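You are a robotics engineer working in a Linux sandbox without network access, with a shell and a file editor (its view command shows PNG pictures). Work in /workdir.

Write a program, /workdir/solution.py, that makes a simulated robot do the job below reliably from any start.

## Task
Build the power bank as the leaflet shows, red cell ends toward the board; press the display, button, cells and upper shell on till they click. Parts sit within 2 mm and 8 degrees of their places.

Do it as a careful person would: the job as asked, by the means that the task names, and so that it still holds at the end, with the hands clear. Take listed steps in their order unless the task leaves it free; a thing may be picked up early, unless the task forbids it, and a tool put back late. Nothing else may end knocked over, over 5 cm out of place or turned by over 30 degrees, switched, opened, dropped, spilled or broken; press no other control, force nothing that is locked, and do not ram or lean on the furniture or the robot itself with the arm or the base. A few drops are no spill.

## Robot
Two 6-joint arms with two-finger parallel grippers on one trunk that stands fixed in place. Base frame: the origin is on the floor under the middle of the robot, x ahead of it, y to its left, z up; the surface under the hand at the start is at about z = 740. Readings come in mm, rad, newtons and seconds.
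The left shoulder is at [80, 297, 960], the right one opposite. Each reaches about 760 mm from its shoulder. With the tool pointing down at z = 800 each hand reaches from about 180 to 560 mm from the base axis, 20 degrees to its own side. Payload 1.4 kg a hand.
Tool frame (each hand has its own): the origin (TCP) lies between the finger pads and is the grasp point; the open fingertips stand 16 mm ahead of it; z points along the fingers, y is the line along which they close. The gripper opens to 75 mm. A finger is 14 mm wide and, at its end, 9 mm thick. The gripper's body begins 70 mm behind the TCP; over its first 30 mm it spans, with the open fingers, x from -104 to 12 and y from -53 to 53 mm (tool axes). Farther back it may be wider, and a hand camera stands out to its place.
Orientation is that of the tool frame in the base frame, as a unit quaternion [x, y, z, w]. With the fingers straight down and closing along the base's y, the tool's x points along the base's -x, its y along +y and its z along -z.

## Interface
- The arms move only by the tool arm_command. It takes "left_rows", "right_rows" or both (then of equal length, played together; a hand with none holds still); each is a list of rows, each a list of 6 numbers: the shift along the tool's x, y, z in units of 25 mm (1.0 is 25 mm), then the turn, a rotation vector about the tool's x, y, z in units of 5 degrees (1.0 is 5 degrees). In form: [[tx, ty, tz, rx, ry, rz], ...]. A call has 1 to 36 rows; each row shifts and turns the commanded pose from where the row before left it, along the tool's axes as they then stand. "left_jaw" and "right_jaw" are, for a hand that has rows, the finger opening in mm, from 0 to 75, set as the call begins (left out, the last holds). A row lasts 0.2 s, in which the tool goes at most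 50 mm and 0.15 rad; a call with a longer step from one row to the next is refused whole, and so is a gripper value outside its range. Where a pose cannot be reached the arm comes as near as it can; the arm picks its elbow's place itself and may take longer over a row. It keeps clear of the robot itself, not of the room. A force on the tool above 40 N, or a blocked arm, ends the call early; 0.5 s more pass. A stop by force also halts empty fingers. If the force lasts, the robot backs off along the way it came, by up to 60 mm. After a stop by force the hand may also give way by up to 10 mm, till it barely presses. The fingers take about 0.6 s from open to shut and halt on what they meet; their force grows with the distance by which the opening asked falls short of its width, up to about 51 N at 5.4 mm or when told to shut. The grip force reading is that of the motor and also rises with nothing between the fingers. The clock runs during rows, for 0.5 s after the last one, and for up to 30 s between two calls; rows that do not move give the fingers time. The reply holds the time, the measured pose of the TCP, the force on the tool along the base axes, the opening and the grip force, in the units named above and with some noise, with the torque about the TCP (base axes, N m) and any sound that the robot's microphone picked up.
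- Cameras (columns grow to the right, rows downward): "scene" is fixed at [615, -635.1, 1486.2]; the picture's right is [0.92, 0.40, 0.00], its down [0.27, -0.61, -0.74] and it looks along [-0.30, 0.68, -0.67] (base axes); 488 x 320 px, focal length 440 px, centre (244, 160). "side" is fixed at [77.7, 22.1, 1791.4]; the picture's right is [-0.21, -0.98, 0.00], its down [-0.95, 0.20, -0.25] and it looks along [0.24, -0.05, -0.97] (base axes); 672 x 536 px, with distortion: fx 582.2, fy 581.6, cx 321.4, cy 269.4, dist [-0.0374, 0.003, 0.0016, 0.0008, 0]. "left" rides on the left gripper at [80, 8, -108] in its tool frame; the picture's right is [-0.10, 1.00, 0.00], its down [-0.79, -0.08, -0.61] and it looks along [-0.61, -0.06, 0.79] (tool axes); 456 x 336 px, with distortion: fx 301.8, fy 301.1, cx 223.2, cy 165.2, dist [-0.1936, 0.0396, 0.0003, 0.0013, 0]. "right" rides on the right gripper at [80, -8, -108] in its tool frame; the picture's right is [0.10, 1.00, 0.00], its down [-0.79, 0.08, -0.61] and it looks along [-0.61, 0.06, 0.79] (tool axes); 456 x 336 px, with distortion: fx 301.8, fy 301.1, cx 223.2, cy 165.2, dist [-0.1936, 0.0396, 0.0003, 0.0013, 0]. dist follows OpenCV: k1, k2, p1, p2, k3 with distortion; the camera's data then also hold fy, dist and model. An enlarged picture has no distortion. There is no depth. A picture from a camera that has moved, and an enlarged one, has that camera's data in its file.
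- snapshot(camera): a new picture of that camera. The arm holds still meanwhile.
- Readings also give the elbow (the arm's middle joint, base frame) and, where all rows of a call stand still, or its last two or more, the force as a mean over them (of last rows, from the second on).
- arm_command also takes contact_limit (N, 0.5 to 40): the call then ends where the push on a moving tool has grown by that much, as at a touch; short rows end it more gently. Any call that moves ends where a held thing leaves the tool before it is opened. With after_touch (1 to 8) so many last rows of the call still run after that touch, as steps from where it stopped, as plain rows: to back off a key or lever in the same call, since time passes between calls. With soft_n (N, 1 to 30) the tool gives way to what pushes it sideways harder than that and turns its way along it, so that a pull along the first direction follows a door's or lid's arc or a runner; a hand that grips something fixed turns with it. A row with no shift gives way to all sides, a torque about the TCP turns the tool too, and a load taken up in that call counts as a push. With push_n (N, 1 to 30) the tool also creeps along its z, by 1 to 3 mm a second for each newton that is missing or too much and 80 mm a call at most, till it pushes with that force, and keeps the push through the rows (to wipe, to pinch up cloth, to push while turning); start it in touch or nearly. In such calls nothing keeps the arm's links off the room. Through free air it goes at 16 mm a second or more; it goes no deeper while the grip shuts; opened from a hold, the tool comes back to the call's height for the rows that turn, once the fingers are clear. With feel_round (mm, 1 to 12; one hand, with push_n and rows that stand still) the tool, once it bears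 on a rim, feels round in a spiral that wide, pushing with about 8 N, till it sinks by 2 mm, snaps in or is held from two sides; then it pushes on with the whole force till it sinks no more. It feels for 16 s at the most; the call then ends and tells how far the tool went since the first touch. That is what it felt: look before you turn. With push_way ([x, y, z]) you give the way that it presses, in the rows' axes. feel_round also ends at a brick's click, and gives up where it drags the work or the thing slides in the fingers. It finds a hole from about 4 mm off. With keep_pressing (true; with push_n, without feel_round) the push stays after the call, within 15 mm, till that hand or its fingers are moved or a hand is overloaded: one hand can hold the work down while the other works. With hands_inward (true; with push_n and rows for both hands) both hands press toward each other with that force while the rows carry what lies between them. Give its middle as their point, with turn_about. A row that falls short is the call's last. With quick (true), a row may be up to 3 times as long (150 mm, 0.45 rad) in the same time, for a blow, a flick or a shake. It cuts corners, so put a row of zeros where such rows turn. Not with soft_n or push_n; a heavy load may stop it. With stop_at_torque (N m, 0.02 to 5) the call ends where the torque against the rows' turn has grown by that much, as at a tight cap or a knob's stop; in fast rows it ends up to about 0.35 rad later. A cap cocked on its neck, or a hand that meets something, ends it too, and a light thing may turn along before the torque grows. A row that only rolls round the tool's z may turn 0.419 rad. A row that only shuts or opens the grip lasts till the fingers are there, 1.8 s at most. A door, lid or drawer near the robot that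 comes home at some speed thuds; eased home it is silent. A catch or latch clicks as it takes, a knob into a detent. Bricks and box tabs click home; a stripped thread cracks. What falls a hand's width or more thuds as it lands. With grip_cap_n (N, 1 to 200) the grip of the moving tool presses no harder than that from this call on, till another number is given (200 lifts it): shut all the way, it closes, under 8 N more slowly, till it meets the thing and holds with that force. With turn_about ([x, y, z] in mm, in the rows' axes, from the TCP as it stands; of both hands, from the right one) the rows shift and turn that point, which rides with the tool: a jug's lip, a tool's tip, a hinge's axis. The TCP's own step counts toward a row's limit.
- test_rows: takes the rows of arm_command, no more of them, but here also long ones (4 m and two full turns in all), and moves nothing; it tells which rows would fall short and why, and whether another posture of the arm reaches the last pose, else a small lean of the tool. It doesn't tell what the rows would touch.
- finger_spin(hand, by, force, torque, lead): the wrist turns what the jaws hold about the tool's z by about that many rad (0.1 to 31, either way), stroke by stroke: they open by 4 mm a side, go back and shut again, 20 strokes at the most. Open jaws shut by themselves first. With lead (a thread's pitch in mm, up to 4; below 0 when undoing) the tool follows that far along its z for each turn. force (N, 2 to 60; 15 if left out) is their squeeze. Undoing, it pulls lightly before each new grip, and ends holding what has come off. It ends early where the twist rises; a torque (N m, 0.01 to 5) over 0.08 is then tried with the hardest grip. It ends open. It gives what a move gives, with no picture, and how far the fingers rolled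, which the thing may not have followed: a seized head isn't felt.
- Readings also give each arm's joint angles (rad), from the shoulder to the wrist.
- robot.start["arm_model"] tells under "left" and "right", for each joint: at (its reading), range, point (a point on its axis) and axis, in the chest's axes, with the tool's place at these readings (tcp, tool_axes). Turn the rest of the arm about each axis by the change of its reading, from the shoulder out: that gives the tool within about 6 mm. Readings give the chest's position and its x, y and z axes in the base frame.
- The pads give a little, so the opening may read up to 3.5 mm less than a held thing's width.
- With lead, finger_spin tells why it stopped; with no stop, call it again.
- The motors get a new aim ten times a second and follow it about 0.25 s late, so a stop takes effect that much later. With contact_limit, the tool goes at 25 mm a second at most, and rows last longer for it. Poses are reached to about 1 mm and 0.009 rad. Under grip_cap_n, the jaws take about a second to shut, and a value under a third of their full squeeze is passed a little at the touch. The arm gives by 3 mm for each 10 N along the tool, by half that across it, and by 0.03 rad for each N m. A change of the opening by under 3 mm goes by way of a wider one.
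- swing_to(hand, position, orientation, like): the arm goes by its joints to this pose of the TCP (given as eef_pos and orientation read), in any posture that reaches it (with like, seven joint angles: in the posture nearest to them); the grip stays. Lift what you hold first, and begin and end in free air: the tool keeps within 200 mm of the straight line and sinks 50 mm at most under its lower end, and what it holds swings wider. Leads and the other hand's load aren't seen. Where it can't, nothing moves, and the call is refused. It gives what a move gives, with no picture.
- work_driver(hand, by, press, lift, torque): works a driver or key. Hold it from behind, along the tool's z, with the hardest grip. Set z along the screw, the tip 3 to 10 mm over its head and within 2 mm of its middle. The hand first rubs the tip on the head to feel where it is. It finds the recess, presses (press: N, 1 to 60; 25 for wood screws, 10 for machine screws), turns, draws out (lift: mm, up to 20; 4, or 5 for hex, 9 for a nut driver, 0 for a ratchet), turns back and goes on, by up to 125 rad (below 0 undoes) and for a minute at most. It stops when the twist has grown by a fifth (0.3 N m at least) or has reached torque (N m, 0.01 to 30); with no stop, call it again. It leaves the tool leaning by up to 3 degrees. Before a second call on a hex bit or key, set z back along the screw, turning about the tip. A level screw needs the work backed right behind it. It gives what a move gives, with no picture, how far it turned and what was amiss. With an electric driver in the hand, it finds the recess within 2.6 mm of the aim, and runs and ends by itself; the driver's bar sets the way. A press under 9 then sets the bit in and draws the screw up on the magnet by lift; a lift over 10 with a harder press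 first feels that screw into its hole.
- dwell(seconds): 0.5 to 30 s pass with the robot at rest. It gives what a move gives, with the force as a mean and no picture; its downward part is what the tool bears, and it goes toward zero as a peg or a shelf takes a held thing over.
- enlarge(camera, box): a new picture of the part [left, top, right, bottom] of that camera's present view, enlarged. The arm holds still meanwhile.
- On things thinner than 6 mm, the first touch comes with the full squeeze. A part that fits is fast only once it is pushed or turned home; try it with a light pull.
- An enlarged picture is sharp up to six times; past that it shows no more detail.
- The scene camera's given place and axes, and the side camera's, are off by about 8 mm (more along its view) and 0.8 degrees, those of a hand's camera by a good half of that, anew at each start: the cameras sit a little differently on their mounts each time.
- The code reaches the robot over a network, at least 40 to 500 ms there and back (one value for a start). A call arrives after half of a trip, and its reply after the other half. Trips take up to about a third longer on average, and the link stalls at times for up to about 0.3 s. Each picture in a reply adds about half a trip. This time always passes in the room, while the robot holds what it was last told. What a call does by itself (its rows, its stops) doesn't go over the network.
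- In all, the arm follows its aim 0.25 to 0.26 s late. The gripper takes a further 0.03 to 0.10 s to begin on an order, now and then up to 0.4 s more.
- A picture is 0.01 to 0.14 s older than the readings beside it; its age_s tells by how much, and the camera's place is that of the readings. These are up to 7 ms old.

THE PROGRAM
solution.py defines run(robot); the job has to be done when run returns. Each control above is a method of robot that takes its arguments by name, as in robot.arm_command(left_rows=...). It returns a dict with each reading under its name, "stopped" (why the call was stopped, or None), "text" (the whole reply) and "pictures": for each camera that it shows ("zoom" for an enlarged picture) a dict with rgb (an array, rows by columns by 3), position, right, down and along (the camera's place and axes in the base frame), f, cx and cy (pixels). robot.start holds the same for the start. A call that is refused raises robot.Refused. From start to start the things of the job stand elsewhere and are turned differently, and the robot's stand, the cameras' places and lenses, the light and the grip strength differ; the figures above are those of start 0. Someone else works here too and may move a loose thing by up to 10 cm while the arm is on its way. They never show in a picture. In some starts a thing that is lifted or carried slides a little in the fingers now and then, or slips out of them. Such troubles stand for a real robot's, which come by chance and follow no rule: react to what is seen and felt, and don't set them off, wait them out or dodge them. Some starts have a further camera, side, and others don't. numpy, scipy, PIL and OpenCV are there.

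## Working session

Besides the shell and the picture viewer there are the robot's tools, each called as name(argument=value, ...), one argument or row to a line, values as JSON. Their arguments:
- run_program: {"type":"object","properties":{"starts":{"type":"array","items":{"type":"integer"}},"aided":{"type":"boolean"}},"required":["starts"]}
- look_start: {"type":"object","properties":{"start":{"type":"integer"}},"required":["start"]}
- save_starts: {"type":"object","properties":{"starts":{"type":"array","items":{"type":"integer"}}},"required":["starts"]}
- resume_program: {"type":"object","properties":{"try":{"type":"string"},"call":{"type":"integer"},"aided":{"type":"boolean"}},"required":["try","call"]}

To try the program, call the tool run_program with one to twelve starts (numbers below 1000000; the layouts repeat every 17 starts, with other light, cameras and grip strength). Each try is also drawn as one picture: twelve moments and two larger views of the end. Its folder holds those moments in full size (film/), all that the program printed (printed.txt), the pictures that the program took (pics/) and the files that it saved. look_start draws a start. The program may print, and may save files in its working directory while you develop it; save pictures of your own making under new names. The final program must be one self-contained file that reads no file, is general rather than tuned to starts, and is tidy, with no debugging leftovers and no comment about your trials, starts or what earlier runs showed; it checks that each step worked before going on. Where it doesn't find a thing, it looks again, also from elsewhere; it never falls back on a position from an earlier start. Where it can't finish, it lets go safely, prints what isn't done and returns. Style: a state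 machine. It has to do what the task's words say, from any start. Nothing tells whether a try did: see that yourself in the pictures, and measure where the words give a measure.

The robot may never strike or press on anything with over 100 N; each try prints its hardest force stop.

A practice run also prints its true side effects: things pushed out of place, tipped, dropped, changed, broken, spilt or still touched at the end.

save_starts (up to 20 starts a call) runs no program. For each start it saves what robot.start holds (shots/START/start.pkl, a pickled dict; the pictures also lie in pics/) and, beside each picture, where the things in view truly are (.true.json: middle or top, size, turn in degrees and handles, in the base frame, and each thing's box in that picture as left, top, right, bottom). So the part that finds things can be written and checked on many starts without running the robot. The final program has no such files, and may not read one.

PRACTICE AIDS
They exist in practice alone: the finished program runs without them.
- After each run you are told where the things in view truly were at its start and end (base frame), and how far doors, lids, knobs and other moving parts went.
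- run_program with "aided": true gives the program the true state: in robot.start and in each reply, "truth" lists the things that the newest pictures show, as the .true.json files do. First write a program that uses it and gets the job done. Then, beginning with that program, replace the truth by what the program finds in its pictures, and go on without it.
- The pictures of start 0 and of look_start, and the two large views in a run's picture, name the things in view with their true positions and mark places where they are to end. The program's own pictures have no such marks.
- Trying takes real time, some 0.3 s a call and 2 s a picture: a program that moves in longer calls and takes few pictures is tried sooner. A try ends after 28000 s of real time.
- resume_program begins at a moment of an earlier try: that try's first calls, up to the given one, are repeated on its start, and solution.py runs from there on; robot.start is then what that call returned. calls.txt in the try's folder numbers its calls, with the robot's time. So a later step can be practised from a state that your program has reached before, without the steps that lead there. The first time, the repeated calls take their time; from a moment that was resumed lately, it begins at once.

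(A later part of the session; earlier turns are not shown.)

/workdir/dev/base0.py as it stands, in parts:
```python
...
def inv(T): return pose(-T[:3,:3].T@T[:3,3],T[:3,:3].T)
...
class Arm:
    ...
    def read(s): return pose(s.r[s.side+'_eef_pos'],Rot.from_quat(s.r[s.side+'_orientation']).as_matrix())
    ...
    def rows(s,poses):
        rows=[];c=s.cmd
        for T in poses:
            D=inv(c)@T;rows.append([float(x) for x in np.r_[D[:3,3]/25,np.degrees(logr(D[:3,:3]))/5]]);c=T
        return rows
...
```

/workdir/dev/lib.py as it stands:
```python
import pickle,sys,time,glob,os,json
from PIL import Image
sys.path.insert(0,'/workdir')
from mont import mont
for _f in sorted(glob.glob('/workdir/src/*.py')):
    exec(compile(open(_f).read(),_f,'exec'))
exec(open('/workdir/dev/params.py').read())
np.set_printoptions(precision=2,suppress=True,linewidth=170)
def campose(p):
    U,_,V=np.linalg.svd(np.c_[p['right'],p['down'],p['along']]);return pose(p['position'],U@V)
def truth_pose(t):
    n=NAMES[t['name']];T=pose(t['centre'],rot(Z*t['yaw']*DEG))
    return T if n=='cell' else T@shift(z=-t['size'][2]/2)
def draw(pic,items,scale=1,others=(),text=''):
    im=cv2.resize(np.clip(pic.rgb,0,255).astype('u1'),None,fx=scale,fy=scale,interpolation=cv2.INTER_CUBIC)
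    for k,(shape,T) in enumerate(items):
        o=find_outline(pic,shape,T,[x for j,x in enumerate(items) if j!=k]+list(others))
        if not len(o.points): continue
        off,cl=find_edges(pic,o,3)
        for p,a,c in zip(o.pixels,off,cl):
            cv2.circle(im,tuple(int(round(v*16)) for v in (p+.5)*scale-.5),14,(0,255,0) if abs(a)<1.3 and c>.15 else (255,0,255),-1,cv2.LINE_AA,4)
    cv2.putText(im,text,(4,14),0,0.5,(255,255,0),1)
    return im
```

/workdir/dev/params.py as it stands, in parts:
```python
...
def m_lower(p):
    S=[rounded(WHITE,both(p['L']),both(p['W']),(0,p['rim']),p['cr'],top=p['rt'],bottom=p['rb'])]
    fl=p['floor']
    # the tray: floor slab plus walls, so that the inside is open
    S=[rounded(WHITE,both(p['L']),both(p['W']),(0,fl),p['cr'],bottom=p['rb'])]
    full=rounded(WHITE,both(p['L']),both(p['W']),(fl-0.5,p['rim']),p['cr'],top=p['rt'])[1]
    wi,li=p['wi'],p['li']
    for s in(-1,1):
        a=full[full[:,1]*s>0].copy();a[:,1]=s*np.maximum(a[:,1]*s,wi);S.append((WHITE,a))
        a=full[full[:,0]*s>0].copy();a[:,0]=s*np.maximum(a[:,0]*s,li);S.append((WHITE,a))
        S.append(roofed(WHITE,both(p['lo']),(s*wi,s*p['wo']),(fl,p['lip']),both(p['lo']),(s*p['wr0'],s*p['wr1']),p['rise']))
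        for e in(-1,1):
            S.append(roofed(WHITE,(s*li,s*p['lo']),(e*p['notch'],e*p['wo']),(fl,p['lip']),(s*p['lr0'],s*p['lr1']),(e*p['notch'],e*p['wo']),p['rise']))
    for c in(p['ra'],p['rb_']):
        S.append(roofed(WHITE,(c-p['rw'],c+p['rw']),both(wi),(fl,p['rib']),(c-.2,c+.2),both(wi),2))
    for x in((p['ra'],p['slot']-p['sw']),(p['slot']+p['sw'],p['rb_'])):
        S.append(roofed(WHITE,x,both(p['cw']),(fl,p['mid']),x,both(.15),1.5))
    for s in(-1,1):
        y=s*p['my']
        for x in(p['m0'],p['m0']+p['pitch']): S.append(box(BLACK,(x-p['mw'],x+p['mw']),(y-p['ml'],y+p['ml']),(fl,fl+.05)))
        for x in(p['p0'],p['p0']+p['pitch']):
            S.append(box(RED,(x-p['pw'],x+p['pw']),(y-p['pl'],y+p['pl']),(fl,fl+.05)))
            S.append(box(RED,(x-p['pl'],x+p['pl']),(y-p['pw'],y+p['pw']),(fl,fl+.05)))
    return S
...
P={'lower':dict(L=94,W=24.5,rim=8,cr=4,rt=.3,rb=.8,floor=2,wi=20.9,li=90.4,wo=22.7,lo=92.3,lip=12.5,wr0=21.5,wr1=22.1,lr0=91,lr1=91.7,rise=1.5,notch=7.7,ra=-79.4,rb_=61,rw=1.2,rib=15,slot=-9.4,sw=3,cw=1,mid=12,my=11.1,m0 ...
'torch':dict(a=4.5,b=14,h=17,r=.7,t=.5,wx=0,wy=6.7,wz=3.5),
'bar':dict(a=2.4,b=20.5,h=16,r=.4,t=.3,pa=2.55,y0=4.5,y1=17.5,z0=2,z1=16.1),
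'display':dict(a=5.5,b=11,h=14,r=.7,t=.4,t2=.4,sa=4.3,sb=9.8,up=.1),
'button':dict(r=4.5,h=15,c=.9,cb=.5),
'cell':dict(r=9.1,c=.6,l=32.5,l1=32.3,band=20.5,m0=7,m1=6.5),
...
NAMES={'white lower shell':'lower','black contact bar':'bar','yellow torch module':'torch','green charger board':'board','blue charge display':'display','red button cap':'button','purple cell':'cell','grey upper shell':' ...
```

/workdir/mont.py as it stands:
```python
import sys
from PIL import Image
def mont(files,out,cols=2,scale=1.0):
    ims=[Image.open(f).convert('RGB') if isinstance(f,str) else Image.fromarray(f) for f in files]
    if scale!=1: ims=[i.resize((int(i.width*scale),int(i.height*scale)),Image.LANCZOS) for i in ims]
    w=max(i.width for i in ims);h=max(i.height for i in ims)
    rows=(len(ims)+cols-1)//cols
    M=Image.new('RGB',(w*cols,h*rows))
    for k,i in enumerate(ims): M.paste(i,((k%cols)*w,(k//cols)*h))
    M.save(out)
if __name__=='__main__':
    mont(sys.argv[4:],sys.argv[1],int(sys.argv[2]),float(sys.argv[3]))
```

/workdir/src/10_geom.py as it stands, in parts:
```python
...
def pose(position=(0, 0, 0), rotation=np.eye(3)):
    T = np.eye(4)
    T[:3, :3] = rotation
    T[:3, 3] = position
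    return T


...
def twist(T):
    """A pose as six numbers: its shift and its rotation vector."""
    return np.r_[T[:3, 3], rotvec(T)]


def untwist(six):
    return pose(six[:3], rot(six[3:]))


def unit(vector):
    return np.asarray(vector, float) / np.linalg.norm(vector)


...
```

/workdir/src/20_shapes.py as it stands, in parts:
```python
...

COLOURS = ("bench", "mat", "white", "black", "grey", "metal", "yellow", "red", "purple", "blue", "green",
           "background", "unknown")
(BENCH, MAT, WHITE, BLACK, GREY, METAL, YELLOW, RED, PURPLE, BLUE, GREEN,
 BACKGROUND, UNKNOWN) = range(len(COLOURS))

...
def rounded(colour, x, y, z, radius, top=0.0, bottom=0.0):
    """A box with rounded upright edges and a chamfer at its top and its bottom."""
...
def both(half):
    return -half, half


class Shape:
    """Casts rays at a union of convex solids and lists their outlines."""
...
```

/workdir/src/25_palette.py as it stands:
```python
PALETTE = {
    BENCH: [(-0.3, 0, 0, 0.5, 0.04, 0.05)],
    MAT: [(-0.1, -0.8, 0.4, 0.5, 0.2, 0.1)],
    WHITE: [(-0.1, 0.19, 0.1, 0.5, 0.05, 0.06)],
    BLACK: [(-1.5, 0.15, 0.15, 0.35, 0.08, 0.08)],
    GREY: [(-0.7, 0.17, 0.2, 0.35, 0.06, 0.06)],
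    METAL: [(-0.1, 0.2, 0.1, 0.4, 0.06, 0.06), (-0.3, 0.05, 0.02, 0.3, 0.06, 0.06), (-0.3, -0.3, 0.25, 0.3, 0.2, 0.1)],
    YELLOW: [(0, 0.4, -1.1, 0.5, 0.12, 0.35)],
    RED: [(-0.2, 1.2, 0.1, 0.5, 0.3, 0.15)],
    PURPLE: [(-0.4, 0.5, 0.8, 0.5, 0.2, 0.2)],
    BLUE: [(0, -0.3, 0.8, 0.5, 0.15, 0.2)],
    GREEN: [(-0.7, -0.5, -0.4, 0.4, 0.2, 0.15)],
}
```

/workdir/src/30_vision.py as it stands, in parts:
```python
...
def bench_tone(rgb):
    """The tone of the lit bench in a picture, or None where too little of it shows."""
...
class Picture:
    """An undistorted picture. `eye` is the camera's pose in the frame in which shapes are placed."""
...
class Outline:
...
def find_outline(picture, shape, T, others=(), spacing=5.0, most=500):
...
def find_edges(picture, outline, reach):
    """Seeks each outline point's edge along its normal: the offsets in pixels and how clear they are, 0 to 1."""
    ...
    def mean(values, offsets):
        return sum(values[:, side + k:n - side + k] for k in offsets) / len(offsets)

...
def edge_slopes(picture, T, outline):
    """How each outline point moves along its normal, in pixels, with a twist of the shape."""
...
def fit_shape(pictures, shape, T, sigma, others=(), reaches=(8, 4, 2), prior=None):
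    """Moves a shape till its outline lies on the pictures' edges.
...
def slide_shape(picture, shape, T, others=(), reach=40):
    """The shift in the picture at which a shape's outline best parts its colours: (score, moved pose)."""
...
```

```bash
cd /workdir && rm -f tmp/*
python3 - <<'EOF'
exec(open('dev/lib.py').read())
L=pickle.load(open('runs/007_start14/log.pkl','rb'))
ims=[(i,e) for i,e in enumerate(L) if e[0]=='pic' and 'lower' in e[2] and not e[2].endswith('full')]
print([(i,e[2]) for i,e in ims])
mont([e[3]['rgb'] for i,e in ims if e[2].endswith('/0')][:4]+[e[3]['rgb'] for i,e in ims if e[2].endswith('/1')][:4]+[e[3]['rgb'] for i,e in ims if e[2].endswith('/2')][:4],'tmp/a.png',4,1.05)
EOF
```

```text
[(4, 'white lower shell/0'), (7, 'white lower shell/0'), (10, 'white lower shell/0'), (13, 'white lower shell/0'), (16, 'white lower shell/1'), (19, 'white lower shell/1'), (22, 'white lower shell/1'), (25, 'white lower shell/1'), (28, 'white lower shell/1'), (31, 'white lower shell/2'), (34, 'white lower shell/2'), (37, 'white lower shell/2'), (40, 'white lower shell/2'), (43, 'white lower shell/2')]
```

View /workdir/tmp/a.png

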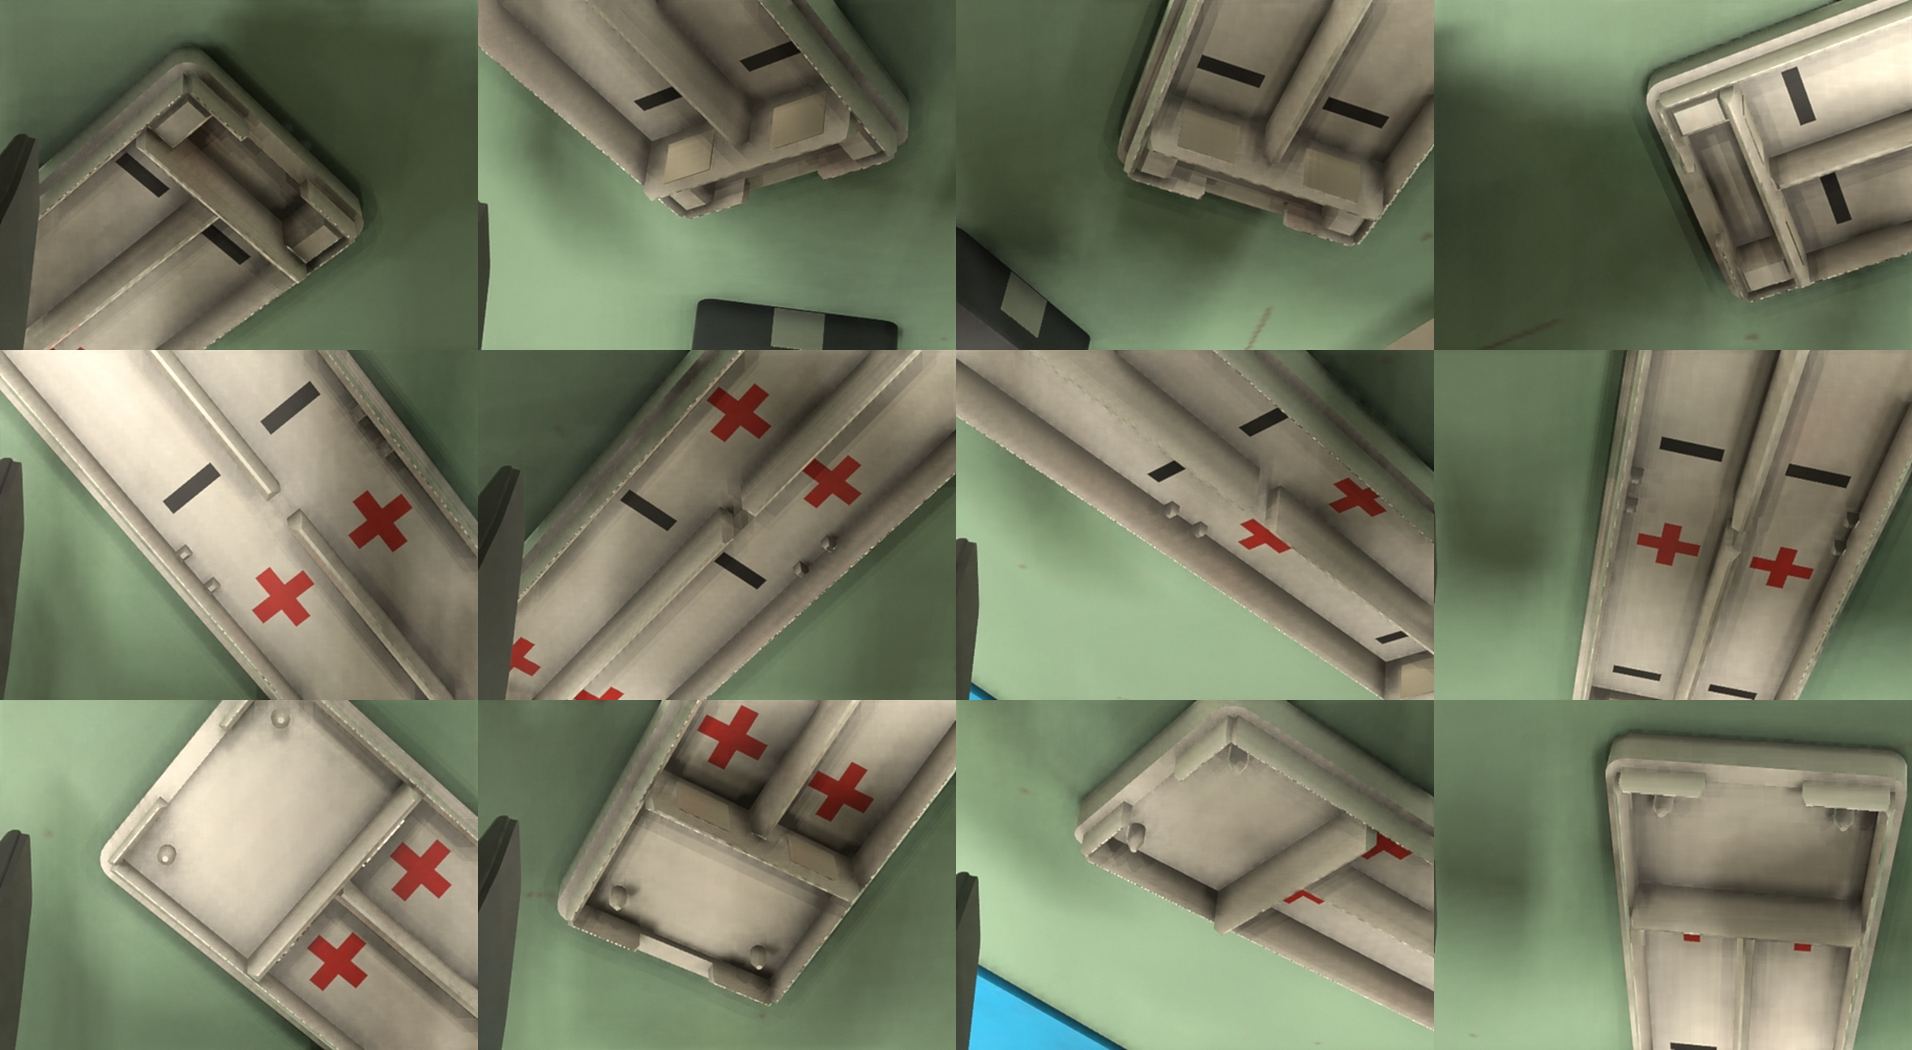

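```bash
cd /workdir && rm -f tmp/* && python3 - <<'EOF'
exec(open('dev/lib.py').read())
L=pickle.load(open('runs/007_start14/log.pkl','rb'))
sel=[]
for n in['bar','torch','board','display','button','cell','upper']:
    ims=[(i,e) for i,e in enumerate(L) if e[0]=='pic' and NAMES[e[2].split('/')[0]]==n and not e[2].endswith('full')]
    print(n,[i for i,e in ims])
    k={'board':4,'torch':3,'bar':2,'display':2,'button':1,'cell':2,'upper':2}[n]
    for i,e in ims[::max(1,len(ims)//k)][:k]:
        im=e[3]['rgb']
        sel.append(im)
mont(sel,'tmp/a.png',4,1.0)
L=pickle.load(open('runs/009_start14/log.pkl','rb'))
pics=[e for e in L if e[0]=='pic']
mont([pics[0][3]['rgb'],pics[1][3]['rgb']],'tmp/b.png',2,1.0)
EOF
```

```text
bar [47, 50, 53, 56, 59]
torch [63, 66, 69, 72, 75, 78]
board [82, 85, 88, 91, 94]
display [98, 101, 104, 107, 110]
button [114, 117, 120, 123, 126]
cell [130, 133, 136, 139, 142]
upper [146, 149, 152, 155, 158, 161, 164, 167, 170]
```

View /workdir/tmp/a.png

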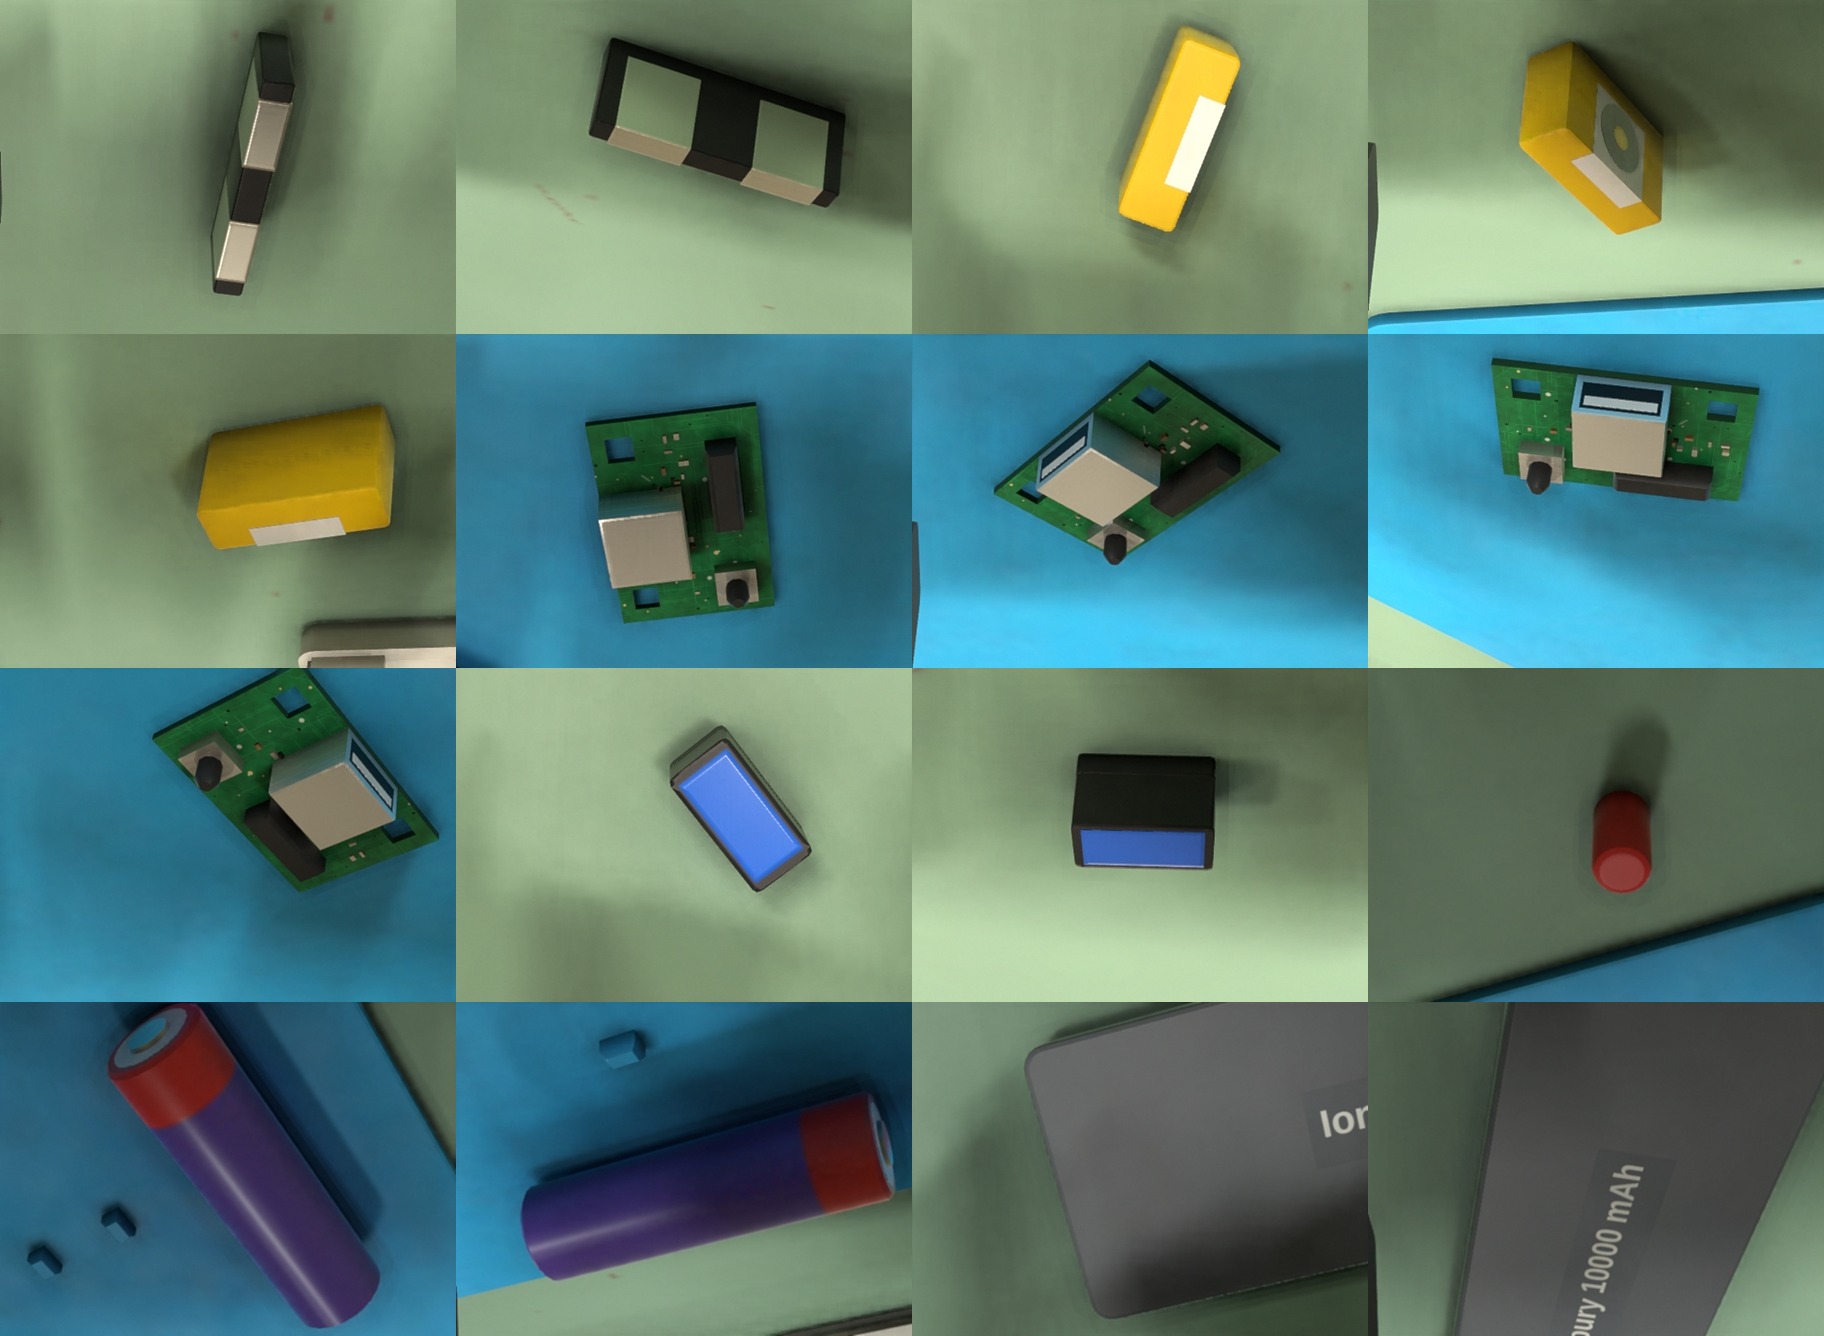

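```bash
cd /workdir && rm -f tmp/* && d=runs/008_start14/pics && for n in 004 005 013 022; do cat $d/${n}_zoom.json | tr -d ' \n'; echo; done; cat $d/000_left.json | tr -d ' \n'; echo; head -30 runs/008_start14/calls.txt | cut -c1-150; python3 - <<'EOF'
exec(open('dev/lib.py').read())
d='runs/008_start14/pics/'
a=np.array(Image.open(d+'050_zoom.png'));b=np.array(Image.open(d+'018_zoom.png'));c=np.array(Image.open(d+'013_zoom.png'));e=np.array(Image.open(d+'004_zoom.png'))
g=lambda im:(np.clip((im/255.)**0.55,0,1)*255).astype('u1')
mont([g(a),g(b),g(c),g(e)],'tmp/a.png',2,1.8)
EOF
```

```text
{"position":[250.3,156.6,1013.8],"right":[0.0938,0.9956,0.0031],"down":[0.7805,-0.0754,0.6206],"along":[0.6181,-0.0558,-0.7841],"f":242.8,"cx":223.6,"cy":164.0,"age_s":0.036}
{"position":[250.3,156.6,1013.8],"right":[0.0938,0.9956,0.0031],"down":[0.7805,-0.0754,0.6205],"along":[0.6181,-0.0558,-0.7841],"f":696.3,"cx":223.7,"cy":155.2,"age_s":0.018}
{"position":[250.3,157.4,1012.4],"right":[0.0973,0.9952,0.002],"down":[0.782,-0.0777,0.6185],"along":[0.6157,-0.0585,-0.7858],"f":1662.5,"cx":217.9,"cy":279.4,"age_s":0.018}
{"position":[250.4,157.2,1012.0],"right":[0.0959,0.9954,0.0037],"down":[0.7821,-0.0777,0.6183],"along":[0.6157,-0.0564,-0.7859],"f":1662.5,"cx":217.9,"cy":279.4,"age_s":0.023}
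{"position":[211.0,174.1,1103.2],"right":[0.0972,0.9952,0.0068],"down":[0.7778,-0.0803,0.6233],"along":[0.6209,-0.0553,-0.782],"f":301.8,"cx":223.2,"cy":165.2,"fy":301.1,"dist":[-0.1936,0.0396,0.0003,0.0013,0],"model":"radial","age_s":0.022}
1 1.4 s arm_command
2 3.5 s arm_command
3 4.8 s arm_command
4 5.0 s enlarge
5 5.2 s enlarge
6 6.8 s arm_command
7 6.9 s enlarge
8 7.2 s enlarge
9 8.8 s arm_command
10 8.9 s enlarge
11 9.2 s enlarge
12 9.4 s enlarge
13 11.0 s arm_command
14 11.1 s enlarge
15 11.4 s enlarge
16 11.6 s enlarge
17 13.2 s arm_command
18 13.4 s enlarge
19 13.6 s enlarge
20 13.9 s enlarge
21 15.2 s arm_command
22 15.4 s enlarge
23 15.7 s enlarge
24 17.2 s arm_command
25 17.4 s enlarge
26 17.6 s enlarge
27 19.2 s arm_command
28 19.4 s enlarge
29 19.6 s enlarge
30 19.9 s enlarge
```

View /workdir/tmp/a.png

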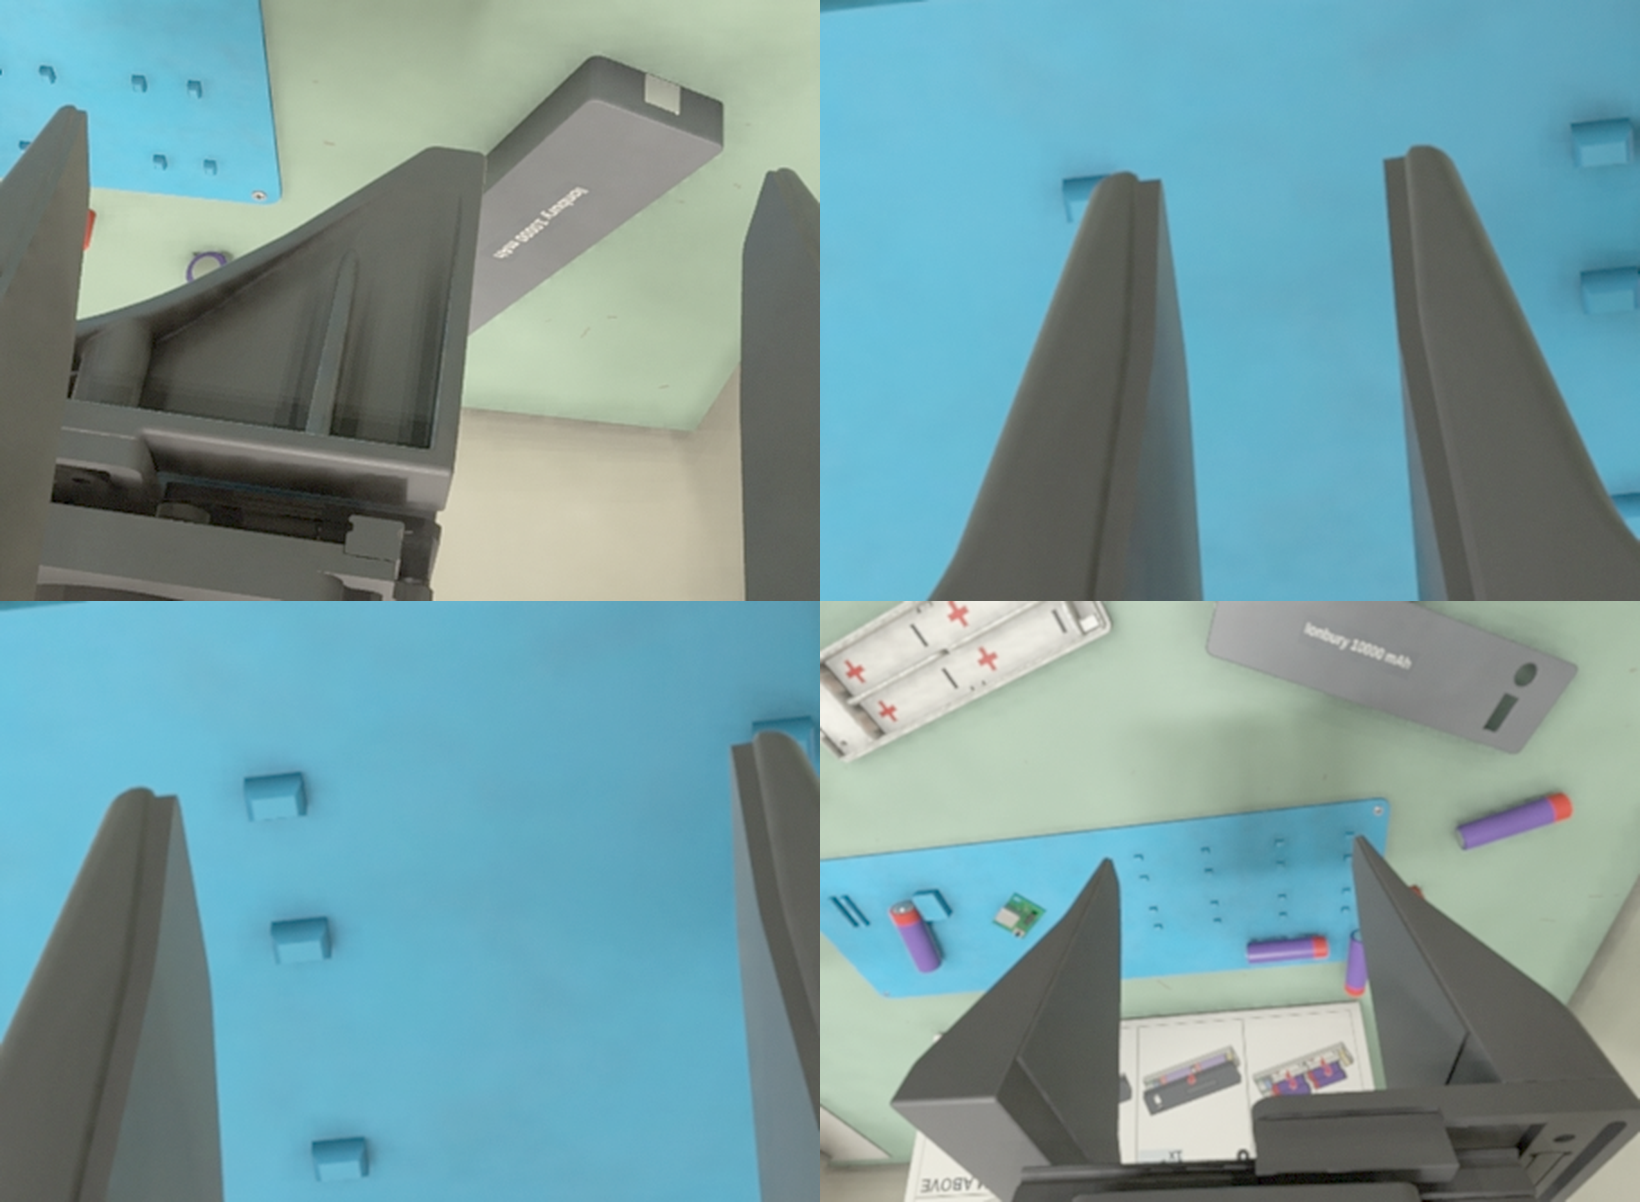

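```bash
cd /workdir && rm -f tmp/* && python3 - <<'EOF'
exec(open('dev/lib.py').read())
def mount(sg):
    p=np.array([80,8*sg,-108.]);al=unit(np.array([0,0,-4.])-p);r=unit(np.cross(Z,-al)*1.0);r=r*np.sign(r[1]);return pose(p,np.c_[r,np.cross(al,r),al])
print(mount(1))
# check against readings
L=pickle.load(open('runs/009_start14/log.pkl','rb'))
Ms=[]
for e in L:
    if e[0]=='pic':
        T=pose(e[5]['right_eef_pos'],Rotation.from_quat(e[5]['right_orientation']).as_matrix());Ms.append(twist(inv(mount(-1))@inv(T)@campose(e[3])))
print(np.mean(Ms,0)*[1,1,1,1000,1000,1000],np.std(Ms,0)*[1,1,1,1000,1000,1000])
M=mount(1)
def bp(u,v,f,cx,cy,ox,oy,plane,val):
    u=(u-ox+.5)/1.8-.5;v=(v-oy+.5)/1.8-.5;d=M[:3,:3]@[(u-cx)/f,(v-cy)/f,1];t=(val-M[plane,3])/d[plane];return M[:3,3]+t*d
for n,(u,v) in dict(tipf=(1112,859),tipb=(1119,880),back=(1119,1000),back2=(1119,1150),front=(1017,1057)).items(): print(n,bp(u,v,242.8,223.6,164,820,601,1,-37.5))
for n,(u,v) in dict(tipf=(1355,838),tipb=(1353,860),back=(1368,1000),back2=(1380,1095),front=(1469,1035)).items(): print(n,bp(u,v,242.8,223.6,164,820,601,1,37.5))
for n,(u,v) in dict(tip=(1104,862),knee=(1075,905),k2=(905,1070),b=(893,1100),b2=(990,1105)).items(): print(n,bp(u,v,242.8,223.6,164,820,601,0,9))
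for n,(u,v) in dict(padtip=(1161,180),pad2=(1138,181),nose=(1120,171),n2=(1102,182),knee=(955,560),padk=(1153,375),r1=(1384,159),r2=(1407,156)).items(): print(n,bp(u,v,1662.5,217.9,279.4,820,0,0,6))
EOF
```

```text
[[  -0.1    -0.79   -0.61   80.  ]
 [   1.     -0.08   -0.06    8.  ]
 [   0.     -0.61    0.79 -108.  ]
 [   0.      0.      0.      1.  ]]
[ 0.36  0.08  0.15 -0.72 -1.22  1.61] [0.93 0.81 0.9  1.38 1.52 1.29]
tipf [  3.47 -37.5   17.25]
tipb [ -5.79 -37.5   17.87]
back [-31.04 -37.5  -14.92]
back2 [-58.14 -37.5  -50.09]
front [ 10.7  -37.5  -61.83]
tipf [17.22 37.5  -5.17]
tipb [10.23 37.5  -5.31]
back [-17.33  37.5  -32.  ]
back2 [-33.17  37.5  -49.99]
front [ 23.19  37.5  -70.86]
tip [  9.   -36.48   6.81]
knee [  9.   -40.02 -14.21]
k2 [  9.   -60.26 -62.11]
b [  9.   -58.95 -68.04]
b2 [  9.   -39.94 -69.9 ]
padtip [ 6.   -1.86 13.57]
pad2 [ 6.   -2.96 13.66]
nose [ 6.   -3.84 14.71]
n2 [ 6.   -4.68 13.85]
knee [  6.    -9.81 -14.19]
padk [ 6.   -1.99 -2.41]
r1 [ 6.    8.73 13.74]
r2 [ 6.    9.82 13.83]
```

```bash
cd /workdir && cat >> dev/params.py <<'EOF'
def m_fingers(p,w):
    S=[]
    def fx(z): return p['f0']+(p['f1']-p['f0'])*(16-z)/78
    def bx(z): return p['b0']+(p['b1']-p['b0'])*(16-z)/66
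    for s in(-1,1):
        def sec(z,y0,y1,inset=0): return [(x,s*(w/2+y),z) for x,y in[(fx(z),y0),(fx(z)-inset,y1),(bx(z),y0),(bx(z)+2,y1)]]
        S.append((FINGER,np.array(sec(p['zp'],0,p['tp'])+sec(-50,0,p['tp']))))
        S.append((FINGER,np.array(sec(16,p['n0'],p['n1'],.3)+sec(p['zn'],p['tp']-.1,p['t0'],.6)+sec(p['zk'],p['tp']-.1,p['tk'],.6))))
        S.append((FINGER,np.array(sec(p['zk'],p['tp']-.1,p['tk'],.6)+sec(-62,p['tp']-.1,p['t2'],.6))))
    return S
P['fingers']=dict(f0=6.5,f1=12,b0=-5,b1=-48,zp=15.2,tp=1.2,n0=1.6,n1=2.3,zn=15,t0=3,zk=-13,tk=8,t2=23)
EOF
python3 - <<'EOF'
import re
s=open('/workdir/src/20_shapes.py').read()
s=s.replace('''"blue", "green",
           "background", "unknown")''','''"blue", "green", "finger",
           "background", "unknown")''').replace("BLUE, GREEN,\n","BLUE, GREEN, FINGER,\n")
open('/workdir/src/20_shapes.py','w').write(s)
s=open('/workdir/src/25_palette.py').read()
s=s.replace("}\n","    FINGER: [(-1.3, 0.15, 0.1, 0.35, 0.1, 0.1), (-1.1, -0.1, 0.15, 0.3, 0.1, 0.08)],\n}\n")
open('/workdir/src/25_palette.py','w').write(s)
s=open('/workdir/dev/params.py').read()
s=s.replace("""    for c in(p['ra'],p['rb_']):""","""    S.append(rounded(UNKNOWN,both(p['L']+.05),both(p['W']+.05),(-.05,fl-.1),p['cr'],bottom=p['rb']))
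    skin=rounded(UNKNOWN,both(p['L']+.05),both(p['W']+.05),(fl-.5,p['rim']-1),p['cr'])[1]
    for s in(-1,1):
        a=skin[skin[:,1]*s>0].copy();a[:,1]=s*np.maximum(a[:,1]*s,wi+1);S.append((UNKNOWN,a))
        a=skin[skin[:,0]*s>0].copy();a[:,0]=s*np.maximum(a[:,0]*s,li+1);S.append((UNKNOWN,a))
    for c in(p['ra'],p['rb_']):""")
open('/workdir/dev/params.py','w').write(s)
EOF
cat >> dev/lib.py <<'EOF'
def mount(sg):
    p=np.array([80,8*sg,-108.]);al=unit(np.array([0,0,-4.])-p);r=unit(np.cross(Z,-al)*1.0);r=r*np.sign(r[1]);return pose(p,np.c_[r,np.cross(al,r),al])
if os.path.exists('/workdir/dev/P.json'):
    for _k,_v in json.load(open('/workdir/dev/P.json')).items(): P[_k].update({a:b for a,b in _v.items() if a in P[_k]})
def saveP(): json.dump({k:{a:round(float(b),3) for a,b in v.items()} for k,v in P.items()},open('/workdir/dev/P.json','w'))
def loadpic(f):
    d=json.load(open(f.replace('.png','.json')));d['rgb']=np.array(Image.open(f).convert('RGB'));return d
def bundle(make,p,sig,views,poses,psig,reaches=(6,4,3,3,2,2),verbose=True):
    """views: (picture, pose index, extra args, others). p is updated in place; sig: name->prior sigma."""
    names=list(sig);p0=dict(p);n=len(names);poses=list(poses);prior=list(poses)
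    for reach in reaches:
        cache={};rows=[];
        for pic,k,ex,others in views:
            if ex not in cache:
                sh=Shape(make(p,*ex));D=[]
                for a in names:
                    q=dict(p);q[a]+=1e-3;D.append((np.vstack([x for _,x in make(q,*ex)])-sh.points)/1e-3)
                cache[ex]=sh,np.array(D)
            sh,D=cache[ex];o=find_outline(pic,sh,poses[k],others,spacing=3)
            if not len(o.points):continue
            off,cl=find_edges(pic,o,reach);sl,sc=edge_slopes(pic,poses[k],o)
            dp=D[:,o.edges[:,0]]*(1-o.places)[:,None]+D[:,o.edges[:,1]]*o.places[:,None]
            J=np.zeros((len(off),n+6*len(poses)));J[:,:n]=np.einsum('aij,ij->ia',dp,sl[:,:3]);J[:,n+6*k:n+6*k+6]=sl
            rows.append((J,off,cl,sc))
        J,off,cl,sc=map(np.concatenate,zip(*rows));noise=np.hypot(.45,.04*sc);w=np.clip(cl/.4,0,1)**2/(3*noise)**2
        K=np.r_[[sig[a] for a in names],np.tile(psig,len(poses))]**-2.;stray=np.r_[[p[a]-p0[a] for a in names],np.concatenate([twist(inv(a)@b) for a,b in zip(prior,poses)])]
        st=np.zeros(len(K))
        for width in np.geomspace(max(reach,2),max(reach/3,1),5):
            r=w/(1+((off-J@st)/(width*noise/.6))**2)**2;H=J.T@(J*r[:,None])+np.diag(K);st=np.linalg.solve(H,J.T@(r*off)-K*stray)
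        for a,d in zip(names,st):p[a]+=d
        poses=[T@untwist(st[n+6*k:n+6*k+6]) for k,T in enumerate(poses)]
        res=off-J@st;g=(abs(res)<2.2*noise)&(cl>.15)
    sd=np.sqrt(np.diag(np.linalg.inv(H)))
    if verbose: print('support %.2f rms %.2f'%(g.mean(),res[g].std()),' '.join('%s=%.2f(%.2f)'%(a,p[a],s) for a,s in zip(names,sd)))
    return poses
EOF
cat > dev/b1.py <<'EOF'
exec(open('dev/lib.py').read())
d='runs/008_start14/pics/'
lst=[(4,75),(5,75),(8,50),(9,50),(11,25),(12,25),(13,25),(16,10),(17,10),(18,10),(20,0),(21,0),(22,0)]
fs=sorted(glob.glob(d+'*_zoom.png'))[:26]
W=[75,75,50,50,25,25,25,10,10,10,0,0,0]*2
views=[]
for h,sg in enumerate((1,-1)):
    ds=[loadpic(f) for f in fs[13*h:13*h+13]];bal=bench_tone(ds[0]['rgb'])
    for x,w in zip(ds,W): views.append((Picture(x,bal,mount(sg)),h,(w+0.,),()))
poses=[]
for h in(0,1):
    v=[x for x in views if x[1]==h];sh=Shape(m_fingers(P['fingers'],25))
    s,T=slide_shape(v[5][0],sh,np.eye(4),reach=30);print(s,twist(T));poses.append(T)
p=P['fingers'];sig={k:(2 if k in('f1','b1','zk','t2','b0') else .5) for k in p if k!='f0'}
use=[v for v in views if v[2][0]>0]
poses=bundle(m_fingers,p,sig,use,poses,[5,5,5,.01,.01,.01],reaches=(16,12,8,6,4,3,3,2,2))
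for T in poses:print(twist(T)*[1,1,1,57,57,57])
saveP()
mont([draw(v[0],[(Shape(m_fingers(p,*v[2])),poses[v[1]])]) for v in [views[i] for i in(0,1,6,9,12,14,19,22)]],'tmp/a.png',4,1)
EOF
python3 dev/b1.py
```

```text
0.45386987924575806 [-1.3   4.13 -0.75 -0.02 -0.01 -0.02]
0.5193971991539001 [ 0.31  4.23 -0.17 -0.02  0.   -0.02]
support 0.68 rms 0.35 f1=8.42(0.46) b0=-5.18(0.18) b1=-54.20(0.74) zp=15.65(0.12) tp=1.07(0.25) n0=1.57(0.12) n1=2.59(0.10) zn=15.14(0.29) t0=3.16(0.05) zk=-11.53(0.16) tk=7.71(0.03) t2=28.17(0.14)
[ 3.2   3.61 -7.64 -0.2   0.96 -0.18]
[-0.29  4.79  2.36 -0.05 -0.02  0.03]
```

View /workdir/tmp/a.png

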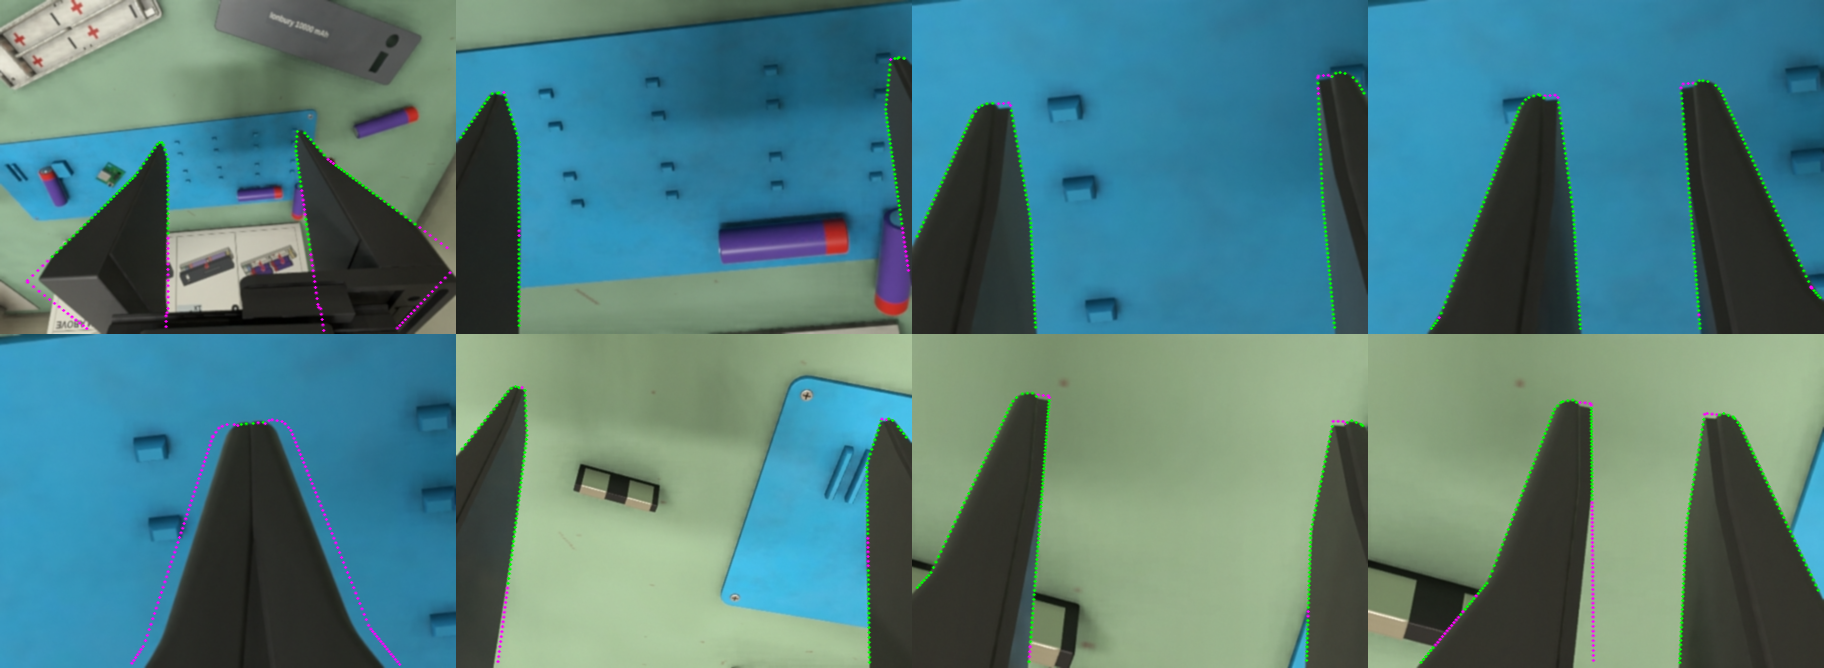

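```bash
cd /workdir && rm -f tmp/* && python3 - <<'EOF'
s=open('dev/params.py').read()
i=s.index('def m_fingers')
s=s[:i]+'''def m_fingers(p,w):
    S=[]
    def fx(z): return p['f0']+(p['f1']-p['f0'])*(16-z)/78
    def bx(z): return p['b0']+(p['b1']-p['b0'])*(16-z)/66
    for s in(-1,1):
        def sec(z,y0,y1,inset=0,grow=0): return [(x,s*(w/2+y),z) for x,y in[(fx(z)+grow,y0),(fx(z)-inset+grow,y1),(bx(z)-grow,y0),(bx(z)+2-grow,y1)]]
        S.append((FINGER,np.array(sec(p['zp'],0,p['tp'])+sec(p['zq'],0,p['tp']+1)+sec(p['zk'],p['rq'],p['tp']+2))))
        S.append((FINGER,np.array(sec(16,p['n0'],p['n1'],.3)+sec(p['zn'],p['tp']-.1,p['t0'],.6)+sec(p['zk'],p['tp']+1,p['tk'],.6))))
        S.append((UNKNOWN,np.array(sec(p['zk']+1.5,0,p['tk']+.5,0,.5)+sec(-66,0,31,0,2))))
    return S
P['fingers']=dict(f0=6.5,f1=9,b0=-5.2,b1=-54,zp=14.8,tp=1.2,n0=1.6,n1=2.6,zn=15,t0=3.16,zk=-11.5,tk=7.7,zq=-2,rq=1)
'''
open('dev/params.py','w').write(s)
EOF
rm dev/P.json; sed -i "s/k in('f1','b1','zk','t2','b0')/k in('f1','b1','zk','zq','b0')/" dev/b1.py && cat >> dev/b1.py <<'EOF'
def undist(d):
    K=np.array([[d['f'],0,d['cx']],[0,d.get('fy',d['f']),d['cy']],[0,0,1]]);K2=K.copy();K2[1,1]=K[0,0]
    return dict(d,rgb=cv2.undistort(np.asarray(d['rgb']),K,np.array(d.get('dist',[0]*5),float),None,K2))
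sh=Shape(m_fingers(p,75));R=[]
for f in sorted(glob.glob('shots/*/start.pkl')):
    st=pickle.load(open(f,'rb'))
    for side,sg in(('left',1),('right',-1)):
        d=undist(st['pictures'][side]);bal=bench_tone(d['rgb'])
        if bal is None:continue
        pic=Picture(d,bal,mount(sg));s,T=slide_shape(pic,sh,np.eye(4),reach=20)
        ft=fit_shape([pic],sh,T,[5,5,5,.008,.008,.008],reaches=(8,5,3,2),prior=np.eye(4))
        if ft.support>.6:R.append(twist(inv(mount(sg))@ft.T@mount(sg)).tolist()+twist(ft.T).tolist())
R=np.array(R)*np.tile([1,1,1,57,57,57],2);print(len(R),R.mean(0),R.std(0),sep='\n')
EOF
python3 dev/b1.py
```

```text
0.4525734484195709 [ 0.13  3.7   0.3  -0.02  0.   -0.02]
0.7270253896713257 [ 0.79  4.39  0.17 -0.03  0.01 -0.02]
support 0.97 rms 0.33 f1=10.37(0.62) b0=-3.54(0.21) b1=-60.30(0.91) zp=15.06(0.09) tp=1.05(0.25) n0=1.64(0.10) n1=2.67(0.10) zn=15.09(0.33) t0=3.22(0.06) zk=-11.96(1.65) tk=7.60(0.27) zq=0.82(0.61) rq=0.79(0.12)
[ 2.78  3.61 -7.07 -0.21  1.26 -0.21]
[-0.74  4.8   2.94 -0.02  0.33  0.08]
50
[ 0.28  0.69  0.    0.07 -0.01  0.01 -0.44  0.31 -0.33 -0.    0.06  0.02]
[2.88 2.92 4.35 0.02 0.02 0.13 3.67 2.87 3.76 0.09 0.02 0.1 ]
```

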